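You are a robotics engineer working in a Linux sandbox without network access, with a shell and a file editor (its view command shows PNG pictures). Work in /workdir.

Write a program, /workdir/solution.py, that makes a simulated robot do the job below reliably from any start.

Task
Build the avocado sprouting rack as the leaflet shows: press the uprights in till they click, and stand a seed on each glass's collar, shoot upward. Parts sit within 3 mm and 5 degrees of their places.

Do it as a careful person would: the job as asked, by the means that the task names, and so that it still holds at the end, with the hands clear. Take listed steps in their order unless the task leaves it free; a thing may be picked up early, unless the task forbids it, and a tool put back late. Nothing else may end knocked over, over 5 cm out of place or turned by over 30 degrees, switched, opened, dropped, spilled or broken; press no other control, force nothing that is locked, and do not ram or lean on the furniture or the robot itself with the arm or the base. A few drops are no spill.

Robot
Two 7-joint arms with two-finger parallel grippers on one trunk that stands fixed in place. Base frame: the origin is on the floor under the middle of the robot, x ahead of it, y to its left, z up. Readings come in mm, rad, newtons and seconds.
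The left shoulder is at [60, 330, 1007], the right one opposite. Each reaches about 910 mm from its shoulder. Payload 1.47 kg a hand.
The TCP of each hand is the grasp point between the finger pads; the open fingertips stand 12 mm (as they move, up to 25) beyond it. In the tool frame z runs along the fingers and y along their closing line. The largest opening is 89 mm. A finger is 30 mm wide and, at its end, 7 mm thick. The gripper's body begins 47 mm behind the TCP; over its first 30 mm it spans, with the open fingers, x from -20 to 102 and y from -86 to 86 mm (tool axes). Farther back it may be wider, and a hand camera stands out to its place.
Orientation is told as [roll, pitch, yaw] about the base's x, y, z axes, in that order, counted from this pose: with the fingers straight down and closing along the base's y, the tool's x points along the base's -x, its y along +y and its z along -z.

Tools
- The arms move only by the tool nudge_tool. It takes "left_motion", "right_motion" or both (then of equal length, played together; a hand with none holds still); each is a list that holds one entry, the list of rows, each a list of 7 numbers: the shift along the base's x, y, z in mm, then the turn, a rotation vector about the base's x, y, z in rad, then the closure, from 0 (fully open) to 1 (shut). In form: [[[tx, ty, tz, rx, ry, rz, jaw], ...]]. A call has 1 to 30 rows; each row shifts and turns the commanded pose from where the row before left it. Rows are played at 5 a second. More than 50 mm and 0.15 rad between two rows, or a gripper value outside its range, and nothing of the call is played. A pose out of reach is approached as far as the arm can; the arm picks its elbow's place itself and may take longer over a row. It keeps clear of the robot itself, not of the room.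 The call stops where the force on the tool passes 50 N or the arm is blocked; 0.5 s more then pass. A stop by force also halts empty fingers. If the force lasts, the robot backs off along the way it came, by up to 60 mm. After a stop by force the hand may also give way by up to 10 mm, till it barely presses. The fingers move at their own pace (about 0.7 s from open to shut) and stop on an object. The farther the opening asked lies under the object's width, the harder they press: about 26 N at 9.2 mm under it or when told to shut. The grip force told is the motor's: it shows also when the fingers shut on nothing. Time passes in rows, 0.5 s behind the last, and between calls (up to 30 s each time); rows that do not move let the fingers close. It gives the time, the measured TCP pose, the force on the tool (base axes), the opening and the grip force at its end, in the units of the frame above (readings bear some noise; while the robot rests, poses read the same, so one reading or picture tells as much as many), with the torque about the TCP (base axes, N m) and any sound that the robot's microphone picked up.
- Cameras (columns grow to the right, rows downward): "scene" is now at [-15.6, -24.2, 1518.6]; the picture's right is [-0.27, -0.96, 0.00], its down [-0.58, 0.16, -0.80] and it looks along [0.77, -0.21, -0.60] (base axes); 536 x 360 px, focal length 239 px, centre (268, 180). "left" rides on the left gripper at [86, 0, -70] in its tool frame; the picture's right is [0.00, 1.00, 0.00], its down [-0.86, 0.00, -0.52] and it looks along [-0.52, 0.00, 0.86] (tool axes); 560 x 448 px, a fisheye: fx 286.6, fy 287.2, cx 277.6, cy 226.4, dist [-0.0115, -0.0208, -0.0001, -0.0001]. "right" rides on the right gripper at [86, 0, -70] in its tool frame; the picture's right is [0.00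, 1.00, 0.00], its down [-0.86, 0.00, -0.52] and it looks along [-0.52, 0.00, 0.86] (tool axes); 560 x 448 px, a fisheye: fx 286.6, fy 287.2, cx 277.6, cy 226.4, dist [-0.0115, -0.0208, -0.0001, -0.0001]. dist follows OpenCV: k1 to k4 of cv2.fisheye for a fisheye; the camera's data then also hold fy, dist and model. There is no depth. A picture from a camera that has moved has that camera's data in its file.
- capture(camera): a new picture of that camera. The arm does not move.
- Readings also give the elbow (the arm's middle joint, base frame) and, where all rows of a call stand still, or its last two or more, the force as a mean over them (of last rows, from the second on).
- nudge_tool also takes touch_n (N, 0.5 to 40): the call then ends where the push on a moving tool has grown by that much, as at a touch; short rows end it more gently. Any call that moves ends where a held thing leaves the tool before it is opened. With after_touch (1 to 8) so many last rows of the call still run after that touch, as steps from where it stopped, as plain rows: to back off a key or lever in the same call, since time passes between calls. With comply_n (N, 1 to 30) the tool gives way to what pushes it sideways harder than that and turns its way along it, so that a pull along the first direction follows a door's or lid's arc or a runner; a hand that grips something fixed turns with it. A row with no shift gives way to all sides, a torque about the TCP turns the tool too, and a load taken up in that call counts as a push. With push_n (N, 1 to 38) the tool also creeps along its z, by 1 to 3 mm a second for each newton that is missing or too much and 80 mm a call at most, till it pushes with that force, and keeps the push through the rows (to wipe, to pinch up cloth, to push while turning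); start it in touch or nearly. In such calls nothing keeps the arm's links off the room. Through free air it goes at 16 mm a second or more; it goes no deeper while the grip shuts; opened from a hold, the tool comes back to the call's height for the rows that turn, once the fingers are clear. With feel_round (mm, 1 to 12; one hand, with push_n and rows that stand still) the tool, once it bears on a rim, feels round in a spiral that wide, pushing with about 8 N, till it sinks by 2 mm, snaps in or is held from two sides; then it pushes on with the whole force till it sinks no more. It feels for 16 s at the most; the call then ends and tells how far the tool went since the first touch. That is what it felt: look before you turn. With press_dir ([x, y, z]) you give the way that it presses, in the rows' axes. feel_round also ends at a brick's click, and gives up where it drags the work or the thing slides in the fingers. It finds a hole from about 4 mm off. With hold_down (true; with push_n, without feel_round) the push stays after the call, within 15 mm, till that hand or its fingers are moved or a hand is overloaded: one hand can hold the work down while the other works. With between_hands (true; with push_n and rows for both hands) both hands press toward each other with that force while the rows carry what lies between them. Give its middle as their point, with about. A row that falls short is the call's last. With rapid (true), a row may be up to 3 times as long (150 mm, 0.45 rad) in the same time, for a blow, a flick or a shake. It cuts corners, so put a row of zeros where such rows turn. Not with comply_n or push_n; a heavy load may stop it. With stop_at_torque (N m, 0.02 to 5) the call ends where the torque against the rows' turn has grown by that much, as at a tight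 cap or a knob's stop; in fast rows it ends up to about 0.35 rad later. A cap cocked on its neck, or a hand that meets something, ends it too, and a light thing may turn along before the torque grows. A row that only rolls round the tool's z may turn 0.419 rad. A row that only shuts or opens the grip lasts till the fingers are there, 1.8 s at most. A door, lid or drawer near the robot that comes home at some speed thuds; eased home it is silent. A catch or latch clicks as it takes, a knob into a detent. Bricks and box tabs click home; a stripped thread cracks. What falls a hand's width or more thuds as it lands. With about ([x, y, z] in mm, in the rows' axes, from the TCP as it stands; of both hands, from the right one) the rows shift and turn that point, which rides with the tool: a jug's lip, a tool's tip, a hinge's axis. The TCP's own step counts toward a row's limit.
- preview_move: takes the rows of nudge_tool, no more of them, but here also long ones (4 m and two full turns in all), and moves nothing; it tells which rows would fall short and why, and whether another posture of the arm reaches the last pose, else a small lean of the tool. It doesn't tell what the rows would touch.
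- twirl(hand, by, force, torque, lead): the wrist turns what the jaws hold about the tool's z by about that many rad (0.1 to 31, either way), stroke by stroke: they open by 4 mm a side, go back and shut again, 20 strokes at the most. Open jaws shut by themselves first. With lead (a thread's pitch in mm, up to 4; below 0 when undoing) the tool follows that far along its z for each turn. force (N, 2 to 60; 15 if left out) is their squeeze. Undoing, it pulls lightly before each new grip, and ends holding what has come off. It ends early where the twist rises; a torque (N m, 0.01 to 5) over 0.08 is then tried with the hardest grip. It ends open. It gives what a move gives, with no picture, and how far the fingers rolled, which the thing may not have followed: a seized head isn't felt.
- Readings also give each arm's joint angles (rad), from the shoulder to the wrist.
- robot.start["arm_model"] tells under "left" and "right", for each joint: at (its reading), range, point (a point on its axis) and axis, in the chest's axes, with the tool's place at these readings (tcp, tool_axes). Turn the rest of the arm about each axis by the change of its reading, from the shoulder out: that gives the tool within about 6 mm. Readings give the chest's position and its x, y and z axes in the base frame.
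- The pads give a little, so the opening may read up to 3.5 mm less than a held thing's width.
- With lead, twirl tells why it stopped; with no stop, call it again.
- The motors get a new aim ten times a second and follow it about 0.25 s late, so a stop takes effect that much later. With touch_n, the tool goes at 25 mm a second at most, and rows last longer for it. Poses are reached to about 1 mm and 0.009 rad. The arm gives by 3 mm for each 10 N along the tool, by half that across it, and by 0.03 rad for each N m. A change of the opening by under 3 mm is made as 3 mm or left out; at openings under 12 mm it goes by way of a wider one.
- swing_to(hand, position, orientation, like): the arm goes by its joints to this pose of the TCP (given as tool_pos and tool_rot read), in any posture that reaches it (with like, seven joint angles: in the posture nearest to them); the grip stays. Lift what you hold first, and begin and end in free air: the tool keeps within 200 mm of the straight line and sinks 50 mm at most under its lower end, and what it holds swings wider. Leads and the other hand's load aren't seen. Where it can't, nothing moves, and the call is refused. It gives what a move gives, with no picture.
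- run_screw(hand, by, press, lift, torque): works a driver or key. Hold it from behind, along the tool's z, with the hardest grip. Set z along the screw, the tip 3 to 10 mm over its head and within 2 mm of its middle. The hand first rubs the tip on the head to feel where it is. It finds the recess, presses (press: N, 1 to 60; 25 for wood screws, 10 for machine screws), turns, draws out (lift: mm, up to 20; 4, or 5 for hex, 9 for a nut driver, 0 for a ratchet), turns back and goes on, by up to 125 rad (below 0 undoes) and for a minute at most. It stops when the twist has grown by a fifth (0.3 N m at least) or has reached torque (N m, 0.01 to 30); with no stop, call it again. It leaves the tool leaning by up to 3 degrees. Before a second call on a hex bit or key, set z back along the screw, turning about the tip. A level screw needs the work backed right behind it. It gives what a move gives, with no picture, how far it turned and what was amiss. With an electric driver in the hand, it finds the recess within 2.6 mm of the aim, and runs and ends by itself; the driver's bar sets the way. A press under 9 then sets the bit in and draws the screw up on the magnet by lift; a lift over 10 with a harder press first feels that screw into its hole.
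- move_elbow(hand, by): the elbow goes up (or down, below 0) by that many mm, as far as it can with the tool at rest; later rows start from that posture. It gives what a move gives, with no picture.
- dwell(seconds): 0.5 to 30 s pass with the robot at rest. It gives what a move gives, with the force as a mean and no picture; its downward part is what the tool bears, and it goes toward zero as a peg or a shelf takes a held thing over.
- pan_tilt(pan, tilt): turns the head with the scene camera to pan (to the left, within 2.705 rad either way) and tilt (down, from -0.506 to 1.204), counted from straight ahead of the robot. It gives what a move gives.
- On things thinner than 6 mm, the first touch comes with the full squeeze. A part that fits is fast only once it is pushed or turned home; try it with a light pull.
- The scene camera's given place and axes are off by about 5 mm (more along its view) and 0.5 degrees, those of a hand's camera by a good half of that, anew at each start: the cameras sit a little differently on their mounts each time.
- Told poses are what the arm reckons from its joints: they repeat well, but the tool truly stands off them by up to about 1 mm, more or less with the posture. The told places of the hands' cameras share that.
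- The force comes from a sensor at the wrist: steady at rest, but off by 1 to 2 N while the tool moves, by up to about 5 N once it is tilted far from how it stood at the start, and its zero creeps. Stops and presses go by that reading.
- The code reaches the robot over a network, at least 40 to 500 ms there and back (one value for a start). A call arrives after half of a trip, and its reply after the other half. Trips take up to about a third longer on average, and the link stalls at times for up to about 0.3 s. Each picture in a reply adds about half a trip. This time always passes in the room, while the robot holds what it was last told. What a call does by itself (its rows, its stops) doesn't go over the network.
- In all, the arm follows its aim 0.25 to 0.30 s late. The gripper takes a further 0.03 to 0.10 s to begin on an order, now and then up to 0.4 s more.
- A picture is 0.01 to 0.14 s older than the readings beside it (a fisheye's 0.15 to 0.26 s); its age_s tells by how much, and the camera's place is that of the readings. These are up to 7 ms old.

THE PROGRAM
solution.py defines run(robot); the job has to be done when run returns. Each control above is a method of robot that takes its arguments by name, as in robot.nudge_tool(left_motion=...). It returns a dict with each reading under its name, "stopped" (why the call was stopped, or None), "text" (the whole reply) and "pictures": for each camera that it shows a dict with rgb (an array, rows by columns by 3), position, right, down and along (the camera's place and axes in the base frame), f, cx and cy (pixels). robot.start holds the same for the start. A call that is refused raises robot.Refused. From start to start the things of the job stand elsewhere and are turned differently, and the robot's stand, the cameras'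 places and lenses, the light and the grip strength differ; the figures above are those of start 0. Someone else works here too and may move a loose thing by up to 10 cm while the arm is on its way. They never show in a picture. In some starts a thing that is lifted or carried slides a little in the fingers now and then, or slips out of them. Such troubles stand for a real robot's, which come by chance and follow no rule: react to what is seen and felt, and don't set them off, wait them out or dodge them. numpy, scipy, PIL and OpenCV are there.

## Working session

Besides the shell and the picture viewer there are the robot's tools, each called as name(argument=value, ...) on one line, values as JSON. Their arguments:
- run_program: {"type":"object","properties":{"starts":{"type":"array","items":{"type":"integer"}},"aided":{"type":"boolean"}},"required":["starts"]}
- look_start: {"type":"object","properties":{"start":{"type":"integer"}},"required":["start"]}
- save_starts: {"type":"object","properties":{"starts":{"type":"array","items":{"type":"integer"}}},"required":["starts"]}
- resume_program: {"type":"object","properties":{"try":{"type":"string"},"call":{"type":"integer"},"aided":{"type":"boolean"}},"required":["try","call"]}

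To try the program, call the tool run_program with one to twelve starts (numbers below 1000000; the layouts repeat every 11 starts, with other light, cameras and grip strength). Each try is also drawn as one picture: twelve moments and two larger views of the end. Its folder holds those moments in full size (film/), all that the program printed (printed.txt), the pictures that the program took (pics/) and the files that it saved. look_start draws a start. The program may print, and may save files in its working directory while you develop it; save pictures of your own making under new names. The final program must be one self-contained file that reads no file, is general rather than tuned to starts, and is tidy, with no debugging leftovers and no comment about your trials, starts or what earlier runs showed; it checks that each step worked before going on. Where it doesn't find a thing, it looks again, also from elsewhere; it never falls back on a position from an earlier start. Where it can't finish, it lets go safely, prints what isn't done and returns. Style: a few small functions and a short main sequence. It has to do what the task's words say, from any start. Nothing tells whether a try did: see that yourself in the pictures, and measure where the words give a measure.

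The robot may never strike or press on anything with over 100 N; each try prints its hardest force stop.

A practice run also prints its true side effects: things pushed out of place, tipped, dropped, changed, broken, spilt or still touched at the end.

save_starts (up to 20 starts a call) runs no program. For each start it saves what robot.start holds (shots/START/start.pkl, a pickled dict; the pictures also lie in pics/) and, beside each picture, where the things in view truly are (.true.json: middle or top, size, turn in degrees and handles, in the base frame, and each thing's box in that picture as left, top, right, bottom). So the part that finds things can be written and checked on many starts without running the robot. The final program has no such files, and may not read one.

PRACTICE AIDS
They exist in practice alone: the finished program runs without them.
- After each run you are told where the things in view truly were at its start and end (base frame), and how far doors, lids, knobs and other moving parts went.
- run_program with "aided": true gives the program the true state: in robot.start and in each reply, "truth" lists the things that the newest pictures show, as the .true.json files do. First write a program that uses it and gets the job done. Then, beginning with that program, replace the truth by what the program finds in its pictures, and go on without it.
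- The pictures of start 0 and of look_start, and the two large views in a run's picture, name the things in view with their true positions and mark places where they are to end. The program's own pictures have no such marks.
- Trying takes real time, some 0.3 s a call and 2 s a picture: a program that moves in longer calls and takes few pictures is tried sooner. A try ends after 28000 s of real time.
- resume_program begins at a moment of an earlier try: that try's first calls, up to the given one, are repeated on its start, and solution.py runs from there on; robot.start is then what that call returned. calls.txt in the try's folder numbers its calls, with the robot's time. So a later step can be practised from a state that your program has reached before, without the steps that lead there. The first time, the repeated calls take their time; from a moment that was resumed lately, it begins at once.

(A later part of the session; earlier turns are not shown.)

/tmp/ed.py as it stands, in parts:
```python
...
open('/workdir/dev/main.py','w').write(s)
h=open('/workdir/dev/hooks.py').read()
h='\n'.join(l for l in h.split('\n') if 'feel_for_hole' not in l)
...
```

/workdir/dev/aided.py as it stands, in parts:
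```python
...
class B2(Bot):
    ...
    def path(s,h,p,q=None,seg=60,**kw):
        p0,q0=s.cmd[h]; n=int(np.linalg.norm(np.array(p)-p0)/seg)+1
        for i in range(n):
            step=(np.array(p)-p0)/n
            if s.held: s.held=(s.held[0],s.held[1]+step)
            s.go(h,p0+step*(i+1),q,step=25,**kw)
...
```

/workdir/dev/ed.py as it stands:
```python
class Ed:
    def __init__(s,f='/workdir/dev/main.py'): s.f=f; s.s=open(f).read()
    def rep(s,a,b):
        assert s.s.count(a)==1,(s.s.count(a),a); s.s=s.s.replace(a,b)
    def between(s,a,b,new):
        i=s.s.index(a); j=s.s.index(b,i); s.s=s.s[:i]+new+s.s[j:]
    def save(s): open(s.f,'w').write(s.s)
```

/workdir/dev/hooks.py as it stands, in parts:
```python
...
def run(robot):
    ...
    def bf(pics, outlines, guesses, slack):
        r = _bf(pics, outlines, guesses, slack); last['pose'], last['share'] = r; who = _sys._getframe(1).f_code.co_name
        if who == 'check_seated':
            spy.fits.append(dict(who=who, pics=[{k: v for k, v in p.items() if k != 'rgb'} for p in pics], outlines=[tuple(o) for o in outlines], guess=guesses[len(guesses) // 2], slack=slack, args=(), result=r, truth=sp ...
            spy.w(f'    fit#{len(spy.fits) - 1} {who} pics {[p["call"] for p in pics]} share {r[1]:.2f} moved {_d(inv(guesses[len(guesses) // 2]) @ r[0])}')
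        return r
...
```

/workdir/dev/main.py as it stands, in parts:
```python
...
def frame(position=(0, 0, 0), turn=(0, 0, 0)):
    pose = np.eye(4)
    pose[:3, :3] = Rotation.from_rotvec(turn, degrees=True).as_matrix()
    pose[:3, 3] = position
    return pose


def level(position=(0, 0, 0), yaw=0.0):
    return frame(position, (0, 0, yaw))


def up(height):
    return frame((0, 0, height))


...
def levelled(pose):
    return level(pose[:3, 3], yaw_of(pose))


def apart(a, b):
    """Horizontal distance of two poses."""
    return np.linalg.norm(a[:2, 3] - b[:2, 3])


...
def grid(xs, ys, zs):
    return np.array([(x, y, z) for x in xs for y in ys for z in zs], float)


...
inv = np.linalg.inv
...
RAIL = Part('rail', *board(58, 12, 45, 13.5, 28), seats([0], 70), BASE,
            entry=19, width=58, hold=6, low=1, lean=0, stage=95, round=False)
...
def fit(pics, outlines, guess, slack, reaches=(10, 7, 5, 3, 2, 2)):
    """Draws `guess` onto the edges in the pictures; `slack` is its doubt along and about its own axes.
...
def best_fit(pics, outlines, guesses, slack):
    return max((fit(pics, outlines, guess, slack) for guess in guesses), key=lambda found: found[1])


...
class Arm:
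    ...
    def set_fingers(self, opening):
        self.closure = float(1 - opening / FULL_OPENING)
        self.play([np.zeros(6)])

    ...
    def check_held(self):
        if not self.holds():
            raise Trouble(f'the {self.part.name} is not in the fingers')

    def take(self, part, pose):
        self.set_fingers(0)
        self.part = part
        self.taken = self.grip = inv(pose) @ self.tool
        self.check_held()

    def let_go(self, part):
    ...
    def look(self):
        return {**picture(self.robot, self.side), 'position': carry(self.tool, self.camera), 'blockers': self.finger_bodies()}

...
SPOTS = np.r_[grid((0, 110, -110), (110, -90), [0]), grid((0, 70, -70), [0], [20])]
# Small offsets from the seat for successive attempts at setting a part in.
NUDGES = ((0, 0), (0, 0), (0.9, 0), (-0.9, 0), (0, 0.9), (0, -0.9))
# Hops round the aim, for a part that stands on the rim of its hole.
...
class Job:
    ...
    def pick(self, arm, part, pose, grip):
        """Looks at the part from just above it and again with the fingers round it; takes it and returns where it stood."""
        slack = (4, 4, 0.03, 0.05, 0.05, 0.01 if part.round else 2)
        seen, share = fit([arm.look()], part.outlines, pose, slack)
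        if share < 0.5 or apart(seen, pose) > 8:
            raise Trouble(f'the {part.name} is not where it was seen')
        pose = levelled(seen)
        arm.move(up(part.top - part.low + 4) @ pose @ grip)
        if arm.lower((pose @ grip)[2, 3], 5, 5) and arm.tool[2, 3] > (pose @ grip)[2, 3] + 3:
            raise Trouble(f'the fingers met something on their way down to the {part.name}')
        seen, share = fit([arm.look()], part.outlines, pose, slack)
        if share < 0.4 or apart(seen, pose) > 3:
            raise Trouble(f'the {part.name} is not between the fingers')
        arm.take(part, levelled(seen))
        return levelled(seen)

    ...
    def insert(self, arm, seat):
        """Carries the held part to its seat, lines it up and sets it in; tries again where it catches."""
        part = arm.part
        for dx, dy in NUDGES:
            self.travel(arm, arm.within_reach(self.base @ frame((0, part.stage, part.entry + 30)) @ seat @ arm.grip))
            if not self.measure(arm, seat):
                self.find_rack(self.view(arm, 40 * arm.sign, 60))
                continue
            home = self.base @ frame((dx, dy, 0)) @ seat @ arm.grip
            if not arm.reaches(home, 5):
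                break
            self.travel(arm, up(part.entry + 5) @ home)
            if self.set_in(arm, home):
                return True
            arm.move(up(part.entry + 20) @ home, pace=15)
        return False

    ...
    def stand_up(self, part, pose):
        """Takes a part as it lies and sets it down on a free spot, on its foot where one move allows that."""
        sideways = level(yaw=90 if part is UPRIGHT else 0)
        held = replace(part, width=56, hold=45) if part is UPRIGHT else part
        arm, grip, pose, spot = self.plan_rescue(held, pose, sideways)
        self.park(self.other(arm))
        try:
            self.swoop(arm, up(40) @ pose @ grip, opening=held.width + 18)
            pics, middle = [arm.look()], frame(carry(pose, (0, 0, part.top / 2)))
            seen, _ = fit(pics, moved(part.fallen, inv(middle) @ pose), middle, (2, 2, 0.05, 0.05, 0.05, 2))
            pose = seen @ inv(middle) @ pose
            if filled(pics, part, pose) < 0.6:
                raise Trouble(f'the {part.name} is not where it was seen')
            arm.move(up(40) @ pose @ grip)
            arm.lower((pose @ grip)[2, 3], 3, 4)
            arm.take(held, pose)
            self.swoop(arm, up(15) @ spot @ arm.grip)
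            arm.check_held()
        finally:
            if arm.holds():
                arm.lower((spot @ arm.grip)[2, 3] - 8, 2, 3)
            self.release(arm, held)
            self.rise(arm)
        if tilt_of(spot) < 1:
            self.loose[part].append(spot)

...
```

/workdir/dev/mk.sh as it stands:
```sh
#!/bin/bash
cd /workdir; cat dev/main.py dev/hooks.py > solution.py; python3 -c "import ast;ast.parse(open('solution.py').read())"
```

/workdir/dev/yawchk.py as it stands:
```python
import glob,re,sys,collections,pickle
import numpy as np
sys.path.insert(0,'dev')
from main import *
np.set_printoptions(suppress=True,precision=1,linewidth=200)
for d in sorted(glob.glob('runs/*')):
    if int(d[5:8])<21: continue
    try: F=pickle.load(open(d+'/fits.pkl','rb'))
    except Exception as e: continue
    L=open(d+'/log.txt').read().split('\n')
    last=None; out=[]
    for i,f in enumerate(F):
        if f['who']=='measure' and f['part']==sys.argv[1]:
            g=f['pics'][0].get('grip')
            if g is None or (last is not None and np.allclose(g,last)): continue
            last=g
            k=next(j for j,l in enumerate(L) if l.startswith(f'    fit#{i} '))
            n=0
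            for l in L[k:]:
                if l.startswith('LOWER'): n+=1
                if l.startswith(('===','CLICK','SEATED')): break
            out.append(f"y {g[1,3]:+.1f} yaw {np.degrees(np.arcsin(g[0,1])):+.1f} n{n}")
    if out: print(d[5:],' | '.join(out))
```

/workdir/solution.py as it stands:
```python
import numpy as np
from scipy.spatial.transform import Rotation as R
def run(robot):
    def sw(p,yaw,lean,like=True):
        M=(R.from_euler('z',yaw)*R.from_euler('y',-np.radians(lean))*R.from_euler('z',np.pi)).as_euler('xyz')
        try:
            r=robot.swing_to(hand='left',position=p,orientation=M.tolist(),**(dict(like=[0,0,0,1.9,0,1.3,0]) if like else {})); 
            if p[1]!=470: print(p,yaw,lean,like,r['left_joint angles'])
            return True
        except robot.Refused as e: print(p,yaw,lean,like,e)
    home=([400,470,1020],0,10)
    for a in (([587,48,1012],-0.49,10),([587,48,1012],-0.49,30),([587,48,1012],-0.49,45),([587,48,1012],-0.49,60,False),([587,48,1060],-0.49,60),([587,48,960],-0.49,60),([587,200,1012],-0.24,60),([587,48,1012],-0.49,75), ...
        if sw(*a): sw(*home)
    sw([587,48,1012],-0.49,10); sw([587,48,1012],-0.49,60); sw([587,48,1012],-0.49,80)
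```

```bash
cd /workdir; cp dev/main.py dev/main_v5.py; python3 - <<'E'
import sys; sys.path.insert(0,'dev')
from ed import Ed
e=Ed()
e.rep('''    def take(self, part, pose):
        self.set_fingers(0)
        self.part = part
        self.taken = self.grip = inv(pose) @ self.tool
        self.check_held()
''','''    def take(self, part, pose, grip):
        """Shuts the fingers on the part at `pose`; along their closing line they centre it and square it up."""
        self.set_fingers(0)
        error = inv(pose @ grip) @ self.tool
        turn = Rotation.from_matrix(error[:3, :3]).as_rotvec(degrees=True)
        self.part = part
        self.taken = self.grip = grip @ frame(error[:3, 3] * (1, 0, 1), turn * (0, 1, 0))
        self.check_held()
''')
e.rep("arm.take(part, levelled(seen))","arm.take(part, levelled(seen), grip)")
e.rep("arm.take(held, pose)","arm.take(held, pose, grip)")
e.rep('''        seen, share = fit([arm.look()], part.outlines, pose, slack)
        if share < 0.5 or apart(seen, pose) > 8:''','''        shifts = grid(range(-100, 101, 10) if part is RAIL else [0], [0], [0])
        seen, share = best_fit([arm.look()], part.outlines, [pose @ frame(shift) for shift in shifts], slack)
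        if share < 0.5 or apart(seen, pose) > 8:''')
e.rep('''# Small offsets from the seat for successive attempts at setting a part in.
NUDGES = ((0, 0), (0, 0), (0.9, 0), (-0.9, 0), (0, 0.9), (0, -0.9))''','''# Small offsets from the seat for successive attempts at setting a part in: along, across, and a twist of its ends.
NUDGES = ((0, 0, 0), (0, 0, 0.5), (0, 0, -0.5), (0.9, 0, 0), (-0.9, 0, 0), (0, 0.9, 0), (0, -0.9, 0))''')
e.rep("for dx, dy in NUDGES:","for dx, dy, twist in NUDGES:")
e.rep("home = self.base @ frame((dx, dy, 0)) @ seat @ arm.grip","home = self.base @ frame((dx, dy, 0)) @ seat @ level(yaw=np.degrees(twist / part.radius)) @ arm.grip")
e.save()
e=Ed('/workdir/dev/hooks.py')
e.rep("if who == 'check_seated':","if who in ('check_seated', 'pick'):")
e.save()
E
bash dev/mk.sh
```

```text
(no output)
```

run_program(starts=[25,26,27,31], aided=true)

```text
start 25: the program ran to its end; ended at 487 s after 257 calls; force stops 0; side effects: none; picture: runs/033_start25/film.png
truly, at the start (base frame, mm): rack base middle [703.0, -35.0, 764.0], turned -88.0 degrees; sprouting glass middle [688.0, 204.0, 806.0], turned -88.0 degrees; sprouting glass middle [684.0, 284.0, 806.0], turned -88.0 degrees; sprouting glass middle [768.0, 208.0, 806.0], turned -88.0 degrees; sprouting glass middle [764.0, 288.0, 806.0], turned -88.0 degrees; rack rail middle [593.0, -40.0, 760.0], turned -88.0 degrees; seed collar middle [603.0, -275.0, 763.0], turned -88.0 degrees; sprouted seed middle [759.0, -268.0, 785.0], turned -88.0 degrees; seed collar middle [607.0, -360.0, 763.0], turned -88.0 degrees; sprouted seed middle [762.0, -338.0, 785.0], turned -38.0 degrees; seed collar middle [685.0, -271.0, 763.0], turned -88.0 degrees; sprouted seed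 middle [827.0, -265.0, 785.0], turned 12.0 degrees; seed collar middle [689.0, -356.0, 763.0], turned -88.0 degrees; sprouted seed middle [830.0, -335.0, 785.0], turned 62.0 degrees; rack upright middle [588.0, 272.0, 800.0], turned -88.0 degrees; rack upright middle [590.0, 208.0, 800.0], turned -88.0 degrees
truly, at the end (base frame, mm): rack base middle [703.0, -35.0, 764.0], turned -88.0 degrees; sprouting glass middle [699.0, 69.0, 813.0], turned -125.0 degrees; sprouting glass middle [704.0, -70.0, 813.0], turned -124.0 degrees; sprouting glass middle [701.0, -1.0, 813.0], turned -105.0 degrees; sprouting glass middle [708.0, -140.0, 813.0], turned -125.0 degrees; rack rail middle [703.0, -36.0, 830.0], turned -87.0 degrees; seed collar middle [704.0, -71.0, 867.0], turned -47.0 degrees; sprouted seed middle [703.0, -72.0, 894.0], turned -125.0 degrees; seed collar middle [702.0, -2.0, 867.0], turned -35.0 degrees; sprouted seed middle [702.0, -2.0, 894.0], turned -31.0 degrees; seed collar middle [708.0, -141.0, 867.0], turned -75.0 degrees; sprouted seed middle [707.0, -141.0, 894.0], turned 15.0 degrees; seed collar middle [698.0, 68.0, 867.0], turned -55.0 degrees; sprouted seed middle [699.0, 69.0, 894.0], turned 70.0 degrees; rack upright middle [697.0, 115.0, 803.0], turned -88.0 degrees; rack upright middle [709.0, -185.0, 803.0], turned -87.0 degrees
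[255] The rack is built.

start 26: the program ran to its end; ended at 632 s after 299 calls; force stops 0; side effects: none; picture: runs/033_start26/film.png
truly, at the start (base frame, mm): rack base middle [698.0, -78.0, 764.0], turned -90.0 degrees; sprouting glass middle [692.0, 162.0, 806.0], turned -90.0 degrees; sprouting glass middle [691.0, 242.0, 806.0], turned -90.0 degrees; sprouting glass middle [772.0, 162.0, 806.0], turned -90.0 degrees; sprouting glass middle [771.0, 242.0, 806.0], turned -90.0 degrees; rack rail middle [588.0, -79.0, 760.0], turned -90.0 degrees; seed collar middle [590.0, -314.0, 763.0], turned -90.0 degrees; sprouted seed middle [746.0, -313.0, 785.0], turned -90.0 degrees; seed collar middle [590.0, -399.0, 763.0], turned -90.0 degrees; sprouted seed middle [746.0, -383.0, 785.0], turned -40.0 degrees; seed collar middle [672.0, -313.0, 763.0], turned -90.0 degrees; sprouted seed middle [814.0, -312.0, 785.0], turned 10.0 degrees; seed collar middle [672.0, -398.0, 763.0], turned -90.0 degrees; sprouted seed middle [814.0, -382.0, 785.0], turned 60.0 degrees; rack upright middle [594.0, 233.0, 800.0], turned -90.0 degrees; rack upright middle [595.0, 169.0, 800.0], turned -90.0 degrees
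truly, at the end (base frame, mm): rack base middle [698.0, -78.0, 764.0], turned -90.0 degrees; sprouting glass middle [698.0, 27.0, 813.0], turned -130.0 degrees; sprouting glass middle [698.0, -183.0, 813.0], turned -120.0 degrees; sprouting glass middle [697.0, -43.0, 813.0], turned -109.0 degrees; sprouting glass middle [698.0, -113.0, 813.0], turned -120.0 degrees; rack rail middle [697.0, -78.0, 830.0], turned -90.0 degrees; seed collar middle [697.0, 27.0, 867.0], turned -55.0 degrees; sprouted seed middle [697.0, -112.0, 894.0], turned -59.0 degrees; seed collar middle [697.0, -44.0, 867.0], turned -29.0 degrees; sprouted seed middle [696.0, -44.0, 894.0], turned -47.0 degrees; seed collar middle [698.0, -184.0, 867.0], turned -79.0 degrees; sprouted seed middle [696.0, 27.0, 894.0], turned 20.0 degrees; seed collar middle [697.0, -113.0, 867.0], turned -39.0 degrees; sprouted seed middle [699.0, -183.0, 894.0], turned 56.0 degrees; rack upright middle [697.0, 72.0, 803.0], turned -90.0 degrees; rack upright middle [698.0, -228.0, 803.0], turned -90.0 degrees
[33] Trying again: the right arm was stopped in row 17 (right hand): the held thing left the tool; the commanded pose is now the measured one.
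[297] The rack is built.

start 27: the program ran to its end; ended at 631 s after 274 calls; force stops 0; side effects: none; picture: runs/033_start27/film.png
truly, at the start (base frame, mm): rack base middle [703.0, -30.0, 764.0], turned -87.0 degrees; sprouting glass middle [686.0, 209.0, 806.0], turned -87.0 degrees; sprouting glass middle [681.0, 289.0, 806.0], turned -87.0 degrees; sprouting glass middle [765.0, 214.0, 806.0], turned -87.0 degrees; sprouting glass middle [761.0, 293.0, 806.0], turned -87.0 degrees; rack rail middle [593.0, -36.0, 760.0], turned -87.0 degrees; seed collar middle [605.0, -270.0, 763.0], turned -87.0 degrees; sprouted seed middle [761.0, -262.0, 785.0], turned -87.0 degrees; seed collar middle [610.0, -355.0, 763.0], turned -87.0 degrees; sprouted seed middle [765.0, -332.0, 785.0], turned -37.0 degrees; seed collar middle [687.0, -266.0, 763.0], turned -87.0 degrees; sprouted seed middle [829.0, -259.0, 785.0], turned 13.0 degrees; seed collar middle [692.0, -351.0, 763.0], turned -87.0 degrees; sprouted seed middle [833.0, -329.0, 785.0], turned 63.0 degrees; rack upright middle [585.0, 276.0, 800.0], turned -87.0 degrees; rack upright middle [588.0, 212.0, 800.0], turned -87.0 degrees
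truly, at the end (base frame, mm): rack base middle [703.0, -30.0, 764.0], turned -87.0 degrees; sprouting glass middle [698.0, 76.0, 813.0], turned -124.0 degrees; sprouting glass middle [705.0, -65.0, 813.0], turned -124.0 degrees; sprouting glass middle [701.0, 6.0, 813.0], turned -104.0 degrees; sprouting glass middle [709.0, -134.0, 813.0], turned -124.0 degrees; rack rail middle [703.0, -29.0, 830.0], turned -87.0 degrees; seed collar middle [705.0, -65.0, 867.0], turned -44.0 degrees; sprouted seed middle [704.0, -64.0, 894.0], turned -125.0 degrees; seed collar middle [700.0, 6.0, 867.0], turned -30.0 degrees; sprouted seed middle [700.0, 6.0, 894.0], turned -24.0 degrees; seed collar middle [709.0, -134.0, 867.0], turned -74.0 degrees; sprouted seed middle [708.0, -133.0, 894.0], turned 5.0 degrees; seed collar middle [699.0, 76.0, 867.0], turned -54.0 degrees; sprouted seed middle [699.0, 76.0, 894.0], turned 80.0 degrees; rack upright middle [695.0, 120.0, 803.0], turned -87.0 degrees; rack upright middle [710.0, -180.0, 803.0], turned -87.0 degrees
[272] The rack is built.

start 31: the program ran to its end; ended at 607 s after 259 calls; force stops 0; side effects: none; picture: runs/033_start31/film.png
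truly, at the start (base frame, mm): rack base middle [710.0, -79.0, 764.0], turned -88.0 degrees; sprouting glass middle [696.0, 161.0, 806.0], turned -88.0 degrees; sprouting glass middle [692.0, 241.0, 806.0], turned -88.0 degrees; sprouting glass middle [775.0, 164.0, 806.0], turned -88.0 degrees; sprouting glass middle [772.0, 244.0, 806.0], turned -88.0 degrees; rack rail middle [600.0, -83.0, 760.0], turned -88.0 degrees; seed collar middle [610.0, -318.0, 763.0], turned -88.0 degrees; sprouted seed middle [766.0, -312.0, 785.0], turned -88.0 degrees; seed collar middle [614.0, -403.0, 763.0], turned -88.0 degrees; sprouted seed middle [769.0, -382.0, 785.0], turned -38.0 degrees; seed collar middle [692.0, -315.0, 763.0], turned -88.0 degrees; sprouted seed middle [834.0, -309.0, 785.0], turned 12.0 degrees; seed collar middle [695.0, -400.0, 763.0], turned -88.0 degrees; sprouted seed middle [837.0, -379.0, 785.0], turned 62.0 degrees; rack upright middle [596.0, 229.0, 800.0], turned -88.0 degrees; rack upright middle [598.0, 165.0, 800.0], turned -88.0 degrees
truly, at the end (base frame, mm): rack base middle [710.0, -78.0, 764.0], turned -88.0 degrees; sprouting glass middle [707.0, 26.0, 813.0], turned -125.0 degrees; sprouting glass middle [715.0, -183.0, 813.0], turned -116.0 degrees; sprouting glass middle [710.0, -43.0, 813.0], turned -105.0 degrees; sprouting glass middle [713.0, -113.0, 813.0], turned -116.0 degrees; rack rail middle [711.0, -78.0, 830.0], turned -88.0 degrees; seed collar middle [707.0, 26.0, 867.0], turned -55.0 degrees; sprouted seed middle [709.0, -42.0, 894.0], turned -53.0 degrees; seed collar middle [709.0, -42.0, 867.0], turned -26.0 degrees; sprouted seed middle [707.0, 27.0, 894.0], turned -35.0 degrees; seed collar middle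 [716.0, -182.0, 867.0], turned -76.0 degrees; sprouted seed middle [713.0, -113.0, 894.0], turned 14.0 degrees; seed collar middle [713.0, -113.0, 867.0], turned -36.0 degrees; sprouted seed middle [715.0, -181.0, 894.0], turned 64.0 degrees; rack upright middle [704.0, 71.0, 803.0], turned -88.0 degrees; rack upright middle [716.0, -228.0, 803.0], turned -88.0 degrees
[257] The rack is built.
```

```bash
cd /workdir; python3 dev/yawchk.py upright | tail -4; for s in 25 26 27 31; do echo "# $s"; grep -vE "^  \." runs/033_start$s/log.txt | awk '/=== seed/{p=1} p' | grep -E "PLAN|LOWER|SEATED|PRINT" | cut -c1-160; done
```

```text
033_start25 y +0.0 yaw -0.0 n2 | y -0.0 yaw -0.0 n1
033_start26 y -0.0 yaw -0.0 n2 | y -0.0 yaw -0.0 n1
033_start27 y +0.0 yaw -0.0 n2 | y -0.0 yaw -0.0 n2
033_start31 y +0.0 yaw -0.0 n2 | y +0.0 yaw -0.0 n1
# 25
PLAN right lean 20 take [ 828.8 -335.8  753.6] 0 put 13
LOWER True 2.7 [ 0.8 -0.1  0.7] err [-0.5 -0.6  1.3] tilt 0.3/1 true [699.0, 68.0, 895.0] yaw 71.0
SEATED seed 0.99 [ 0.6  1.3 -0.2] [ 0.  -0.7  0.1] err [-0.7 -2.  -0.4] tilt 0.0/0 true [699.0, 69.0, 894.0] yaw 70.0
PLAN right lean 14 take [ 760.7 -337.9  753.6] 0 put 3
LOWER True 2.7 [ 0.5 -0.3  0.7] err [ 0.4 -0.1  1.2] tilt 0.2/0 true [702.0, -2.0, 895.0] yaw -31.0
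SEATED seed 0.97 [0.3 1.  0.2] [ 0.3 -1.1 -0. ] err [-0.3 -0.7 -0.4] tilt 0.0/0 true [702.0, -2.0, 894.0] yaw -31.0
PLAN right lean 10 take [ 758.4 -268.2  753.6] 40 put 3
LOWER True 2.9 [ 0.1 -0.5  0.8] err [ 0.7 -0.1 -0.6] tilt 0.3/0 true [703.0, -72.0, 897.0] yaw -125.0
SEATED seed 0.93 [-0.9  0.3 -0.2] [0.3 0.  0. ] err [ 0.7 -0.6 -0.4] tilt 0.0/0 true [703.0, -72.0, 894.0] yaw -125.0
PLAN right lean 20 take [ 826.3 -266.   753.6] 0 put 3
LOWER True 1.9 [-0.1 -0.4  1.1] err [ 1.1 -0.9 -0.6] tilt 0.2/0 true [707.0, -141.0, 896.0] yaw 15.0
SEATED seed 0.99 [-1.   0.4 -0.1] [ 0.4 -0.8  0.1] err [ 0.4 -1.1 -0.4] tilt 0.0/0 true [707.0, -141.0, 894.0] yaw 15.0
PRINT The rack is built.
# 26
PLAN right lean 16 take [ 814.1 -310.9  753.8] 0 put 10
LOWER True 2.1 [-1.  -0.7  0.7] err [ 0.6  0.3 -0.1] tilt 0.2/0 true [696.0, 27.0, 896.0] yaw 21.0
SEATED seed 1.00 [-0.1  1.2 -0.1] [ 0.8 -1.4  0.2] err [ 1.   0.  -0.2] tilt 0.0/0 true [696.0, 27.0, 894.0] yaw 20.0
PLAN right lean 10 take [ 746.5 -381.2  753.8] 0 put 0
LOWER True 3.3 [-0.5 -0.5  1.1] err [0.8 0.5 2.1] tilt 0.2/0 true [696.0, -44.0, 895.0] yaw -47.0
SEATED seed 1.00 [-0.8  0.9  0.1] [ 0.9 -1.1 -0. ] err [ 1.   0.3 -0.2] tilt 0.0/0 true [696.0, -44.0, 894.0] yaw -47.0
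PLAN right lean 10 take [ 746.  -311.2  753.8] -30 put 0
LOWER True 1.7 [-0.5 -0.7  1. ] err [ 1.3  0.5 -0.5] tilt 0.2/0 true [696.0, -113.0, 896.0] yaw -60.0
SEATED seed 0.99 [-0.3  1.8 -0. ] [ 0.7 -0.9  0.1] err [ 0.1 -1.1 -0.2] tilt 0.0/0 true [697.0, -112.0, 894.0] yaw -59.0
PLAN right lean 18 take [ 814.2 -380.8  753.8] 0 put 0
LOWER True 2.0 [-0.9 -0.1  0.5] err [-0.7  0.1  0.8] tilt 0.2/0 true [699.0, -183.0, 895.0] yaw 56.0
SEATED seed 0.89 [ 1.1  0.7 -0.3] [ 0.2 -0.9  0.1] err [-0.7 -0.6 -0.2] tilt 0.0/0 true [699.0, -183.0, 894.0] yaw 56.0
PRINT The rack is built.
# 27
PLAN right lean 20 take [ 832.5 -329.9  752.8] 0 put 23
LOWER True 2.8 [ 0.  -0.1  0.6] err [-0.2 -0.2  0.6] tilt 0.4/0 true [699.0, 76.0, 895.0] yaw 80.0
SEATED seed 0.99 [ 0.4 -0.1  0.5] [-0.5 -1.3  0.1] err [-0.4 -0.3 -1.2] tilt 0.0/0 true [699.0, 76.0, 894.0] yaw 80.0
PLAN right lean 14 take [ 764.6 -333.5  752.8] 0 put 13
LOWER True 2.4 [-0.2  0.2  0.6] err [ 0.2 -0.5 -0.8] tilt 0.1/0 true [700.0, 6.0, 896.0] yaw -24.0
SEATED seed 0.98 [0.3 0.1 0.1] [-0.1 -1.2  0.1] err [-0.2 -1.2 -1.2] tilt 0.0/0 true [700.0, 6.0, 894.0] yaw -24.0
PLAN right lean 10 take [ 761.  -263.5  752.8] 40 put 3
LOWER True 2.2 [-0.3  0.   0.7] err [ 0.8  0.  -1. ] tilt 0.2/3 true [704.0, -65.0, 896.0] yaw -125.0
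SEATED seed 0.94 [-0.2  1.3  0.3] [-0.3 -0.3 -0. ] err [ 0.7 -1.6 -1.2] tilt 0.0/0 true [704.0, -64.0, 894.0] yaw -125.0
PLAN right lean 20 take [ 828.8 -260.2  752.8] 10 put 3
LOWER True 2.4 [0.1 0.4 0.6] err [-0.2 -0.4 -0.8] tilt 0.3/0 true [709.0, -134.0, 896.0] yaw 6.0
SEATED seed 0.97 [-0.4  0.8  0.1] [-0.3 -0.9  0.1] err [ 0.6 -1.8 -1.2] tilt 0.0/0 true [708.0, -133.0, 894.0] yaw 5.0
PRINT The rack is built.
# 31
PLAN right lean 18 take [ 768.4 -380.4  753.4] 0 put 2
LOWER True 2.3 [-0.3 -0.3  0.6] err [ 0.7  0.2 -0.2] tilt 0.4/0 true [706.0, 27.0, 896.0] yaw -36.0
SEATED seed 1.00 [ 0.1  1.3 -0.3] [ 0.7 -1.   0.1] err [ 0.2 -0.  -0.6] tilt 0.0/0 true [707.0, 27.0, 894.0] yaw -35.0
PLAN right lean 12 take [ 765.2 -310.6  753.4] -30 put 2
LOWER True 1.5 [-0.3  0.1  0.5] err [ 0.5 -0.6 -1.1] tilt 0.2/1 true [709.0, -41.0, 896.0] yaw -54.0
SEATED seed 0.98 [-0.7  0.5  0.2] [ 0.1 -0.6 -0. ] err [ 0.5  0.3 -0.6] tilt 0.0/0 true [709.0, -42.0, 894.0] yaw -53.0
PLAN right lean 20 take [ 833.9 -307.5  753.4] 0 put 2
LOWER True 1.9 [-0.6 -0.2  0.1] err [ 0.1 -0.6 -0.7] tilt 0.2/1 true [713.0, -112.0, 896.0] yaw 14.0
SEATED seed 0.94 [-0.   0.1 -0. ] [ 0.3 -0.9  0. ] err [-0.   0.3 -0.6] tilt 0.0/0 true [713.0, -113.0, 894.0] yaw 14.0
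PLAN right lean 22 take [ 836.9 -377.2  753.4] 0 put 2
LOWER True 2.7 [-0.6 -0.1  0.2] err [ 0.8 -0.5 -0.9] tilt 0.1/0 true [715.0, -181.0, 897.0] yaw 65.0
SEATED seed 0.97 [0.1 0.5 0.1] [-0.2 -1.2 -0.1] err [ 0.5 -0.6 -0.6] tilt 0.0/0 true [715.0, -181.0, 894.0] yaw 64.0
PRINT The rack is built.
```

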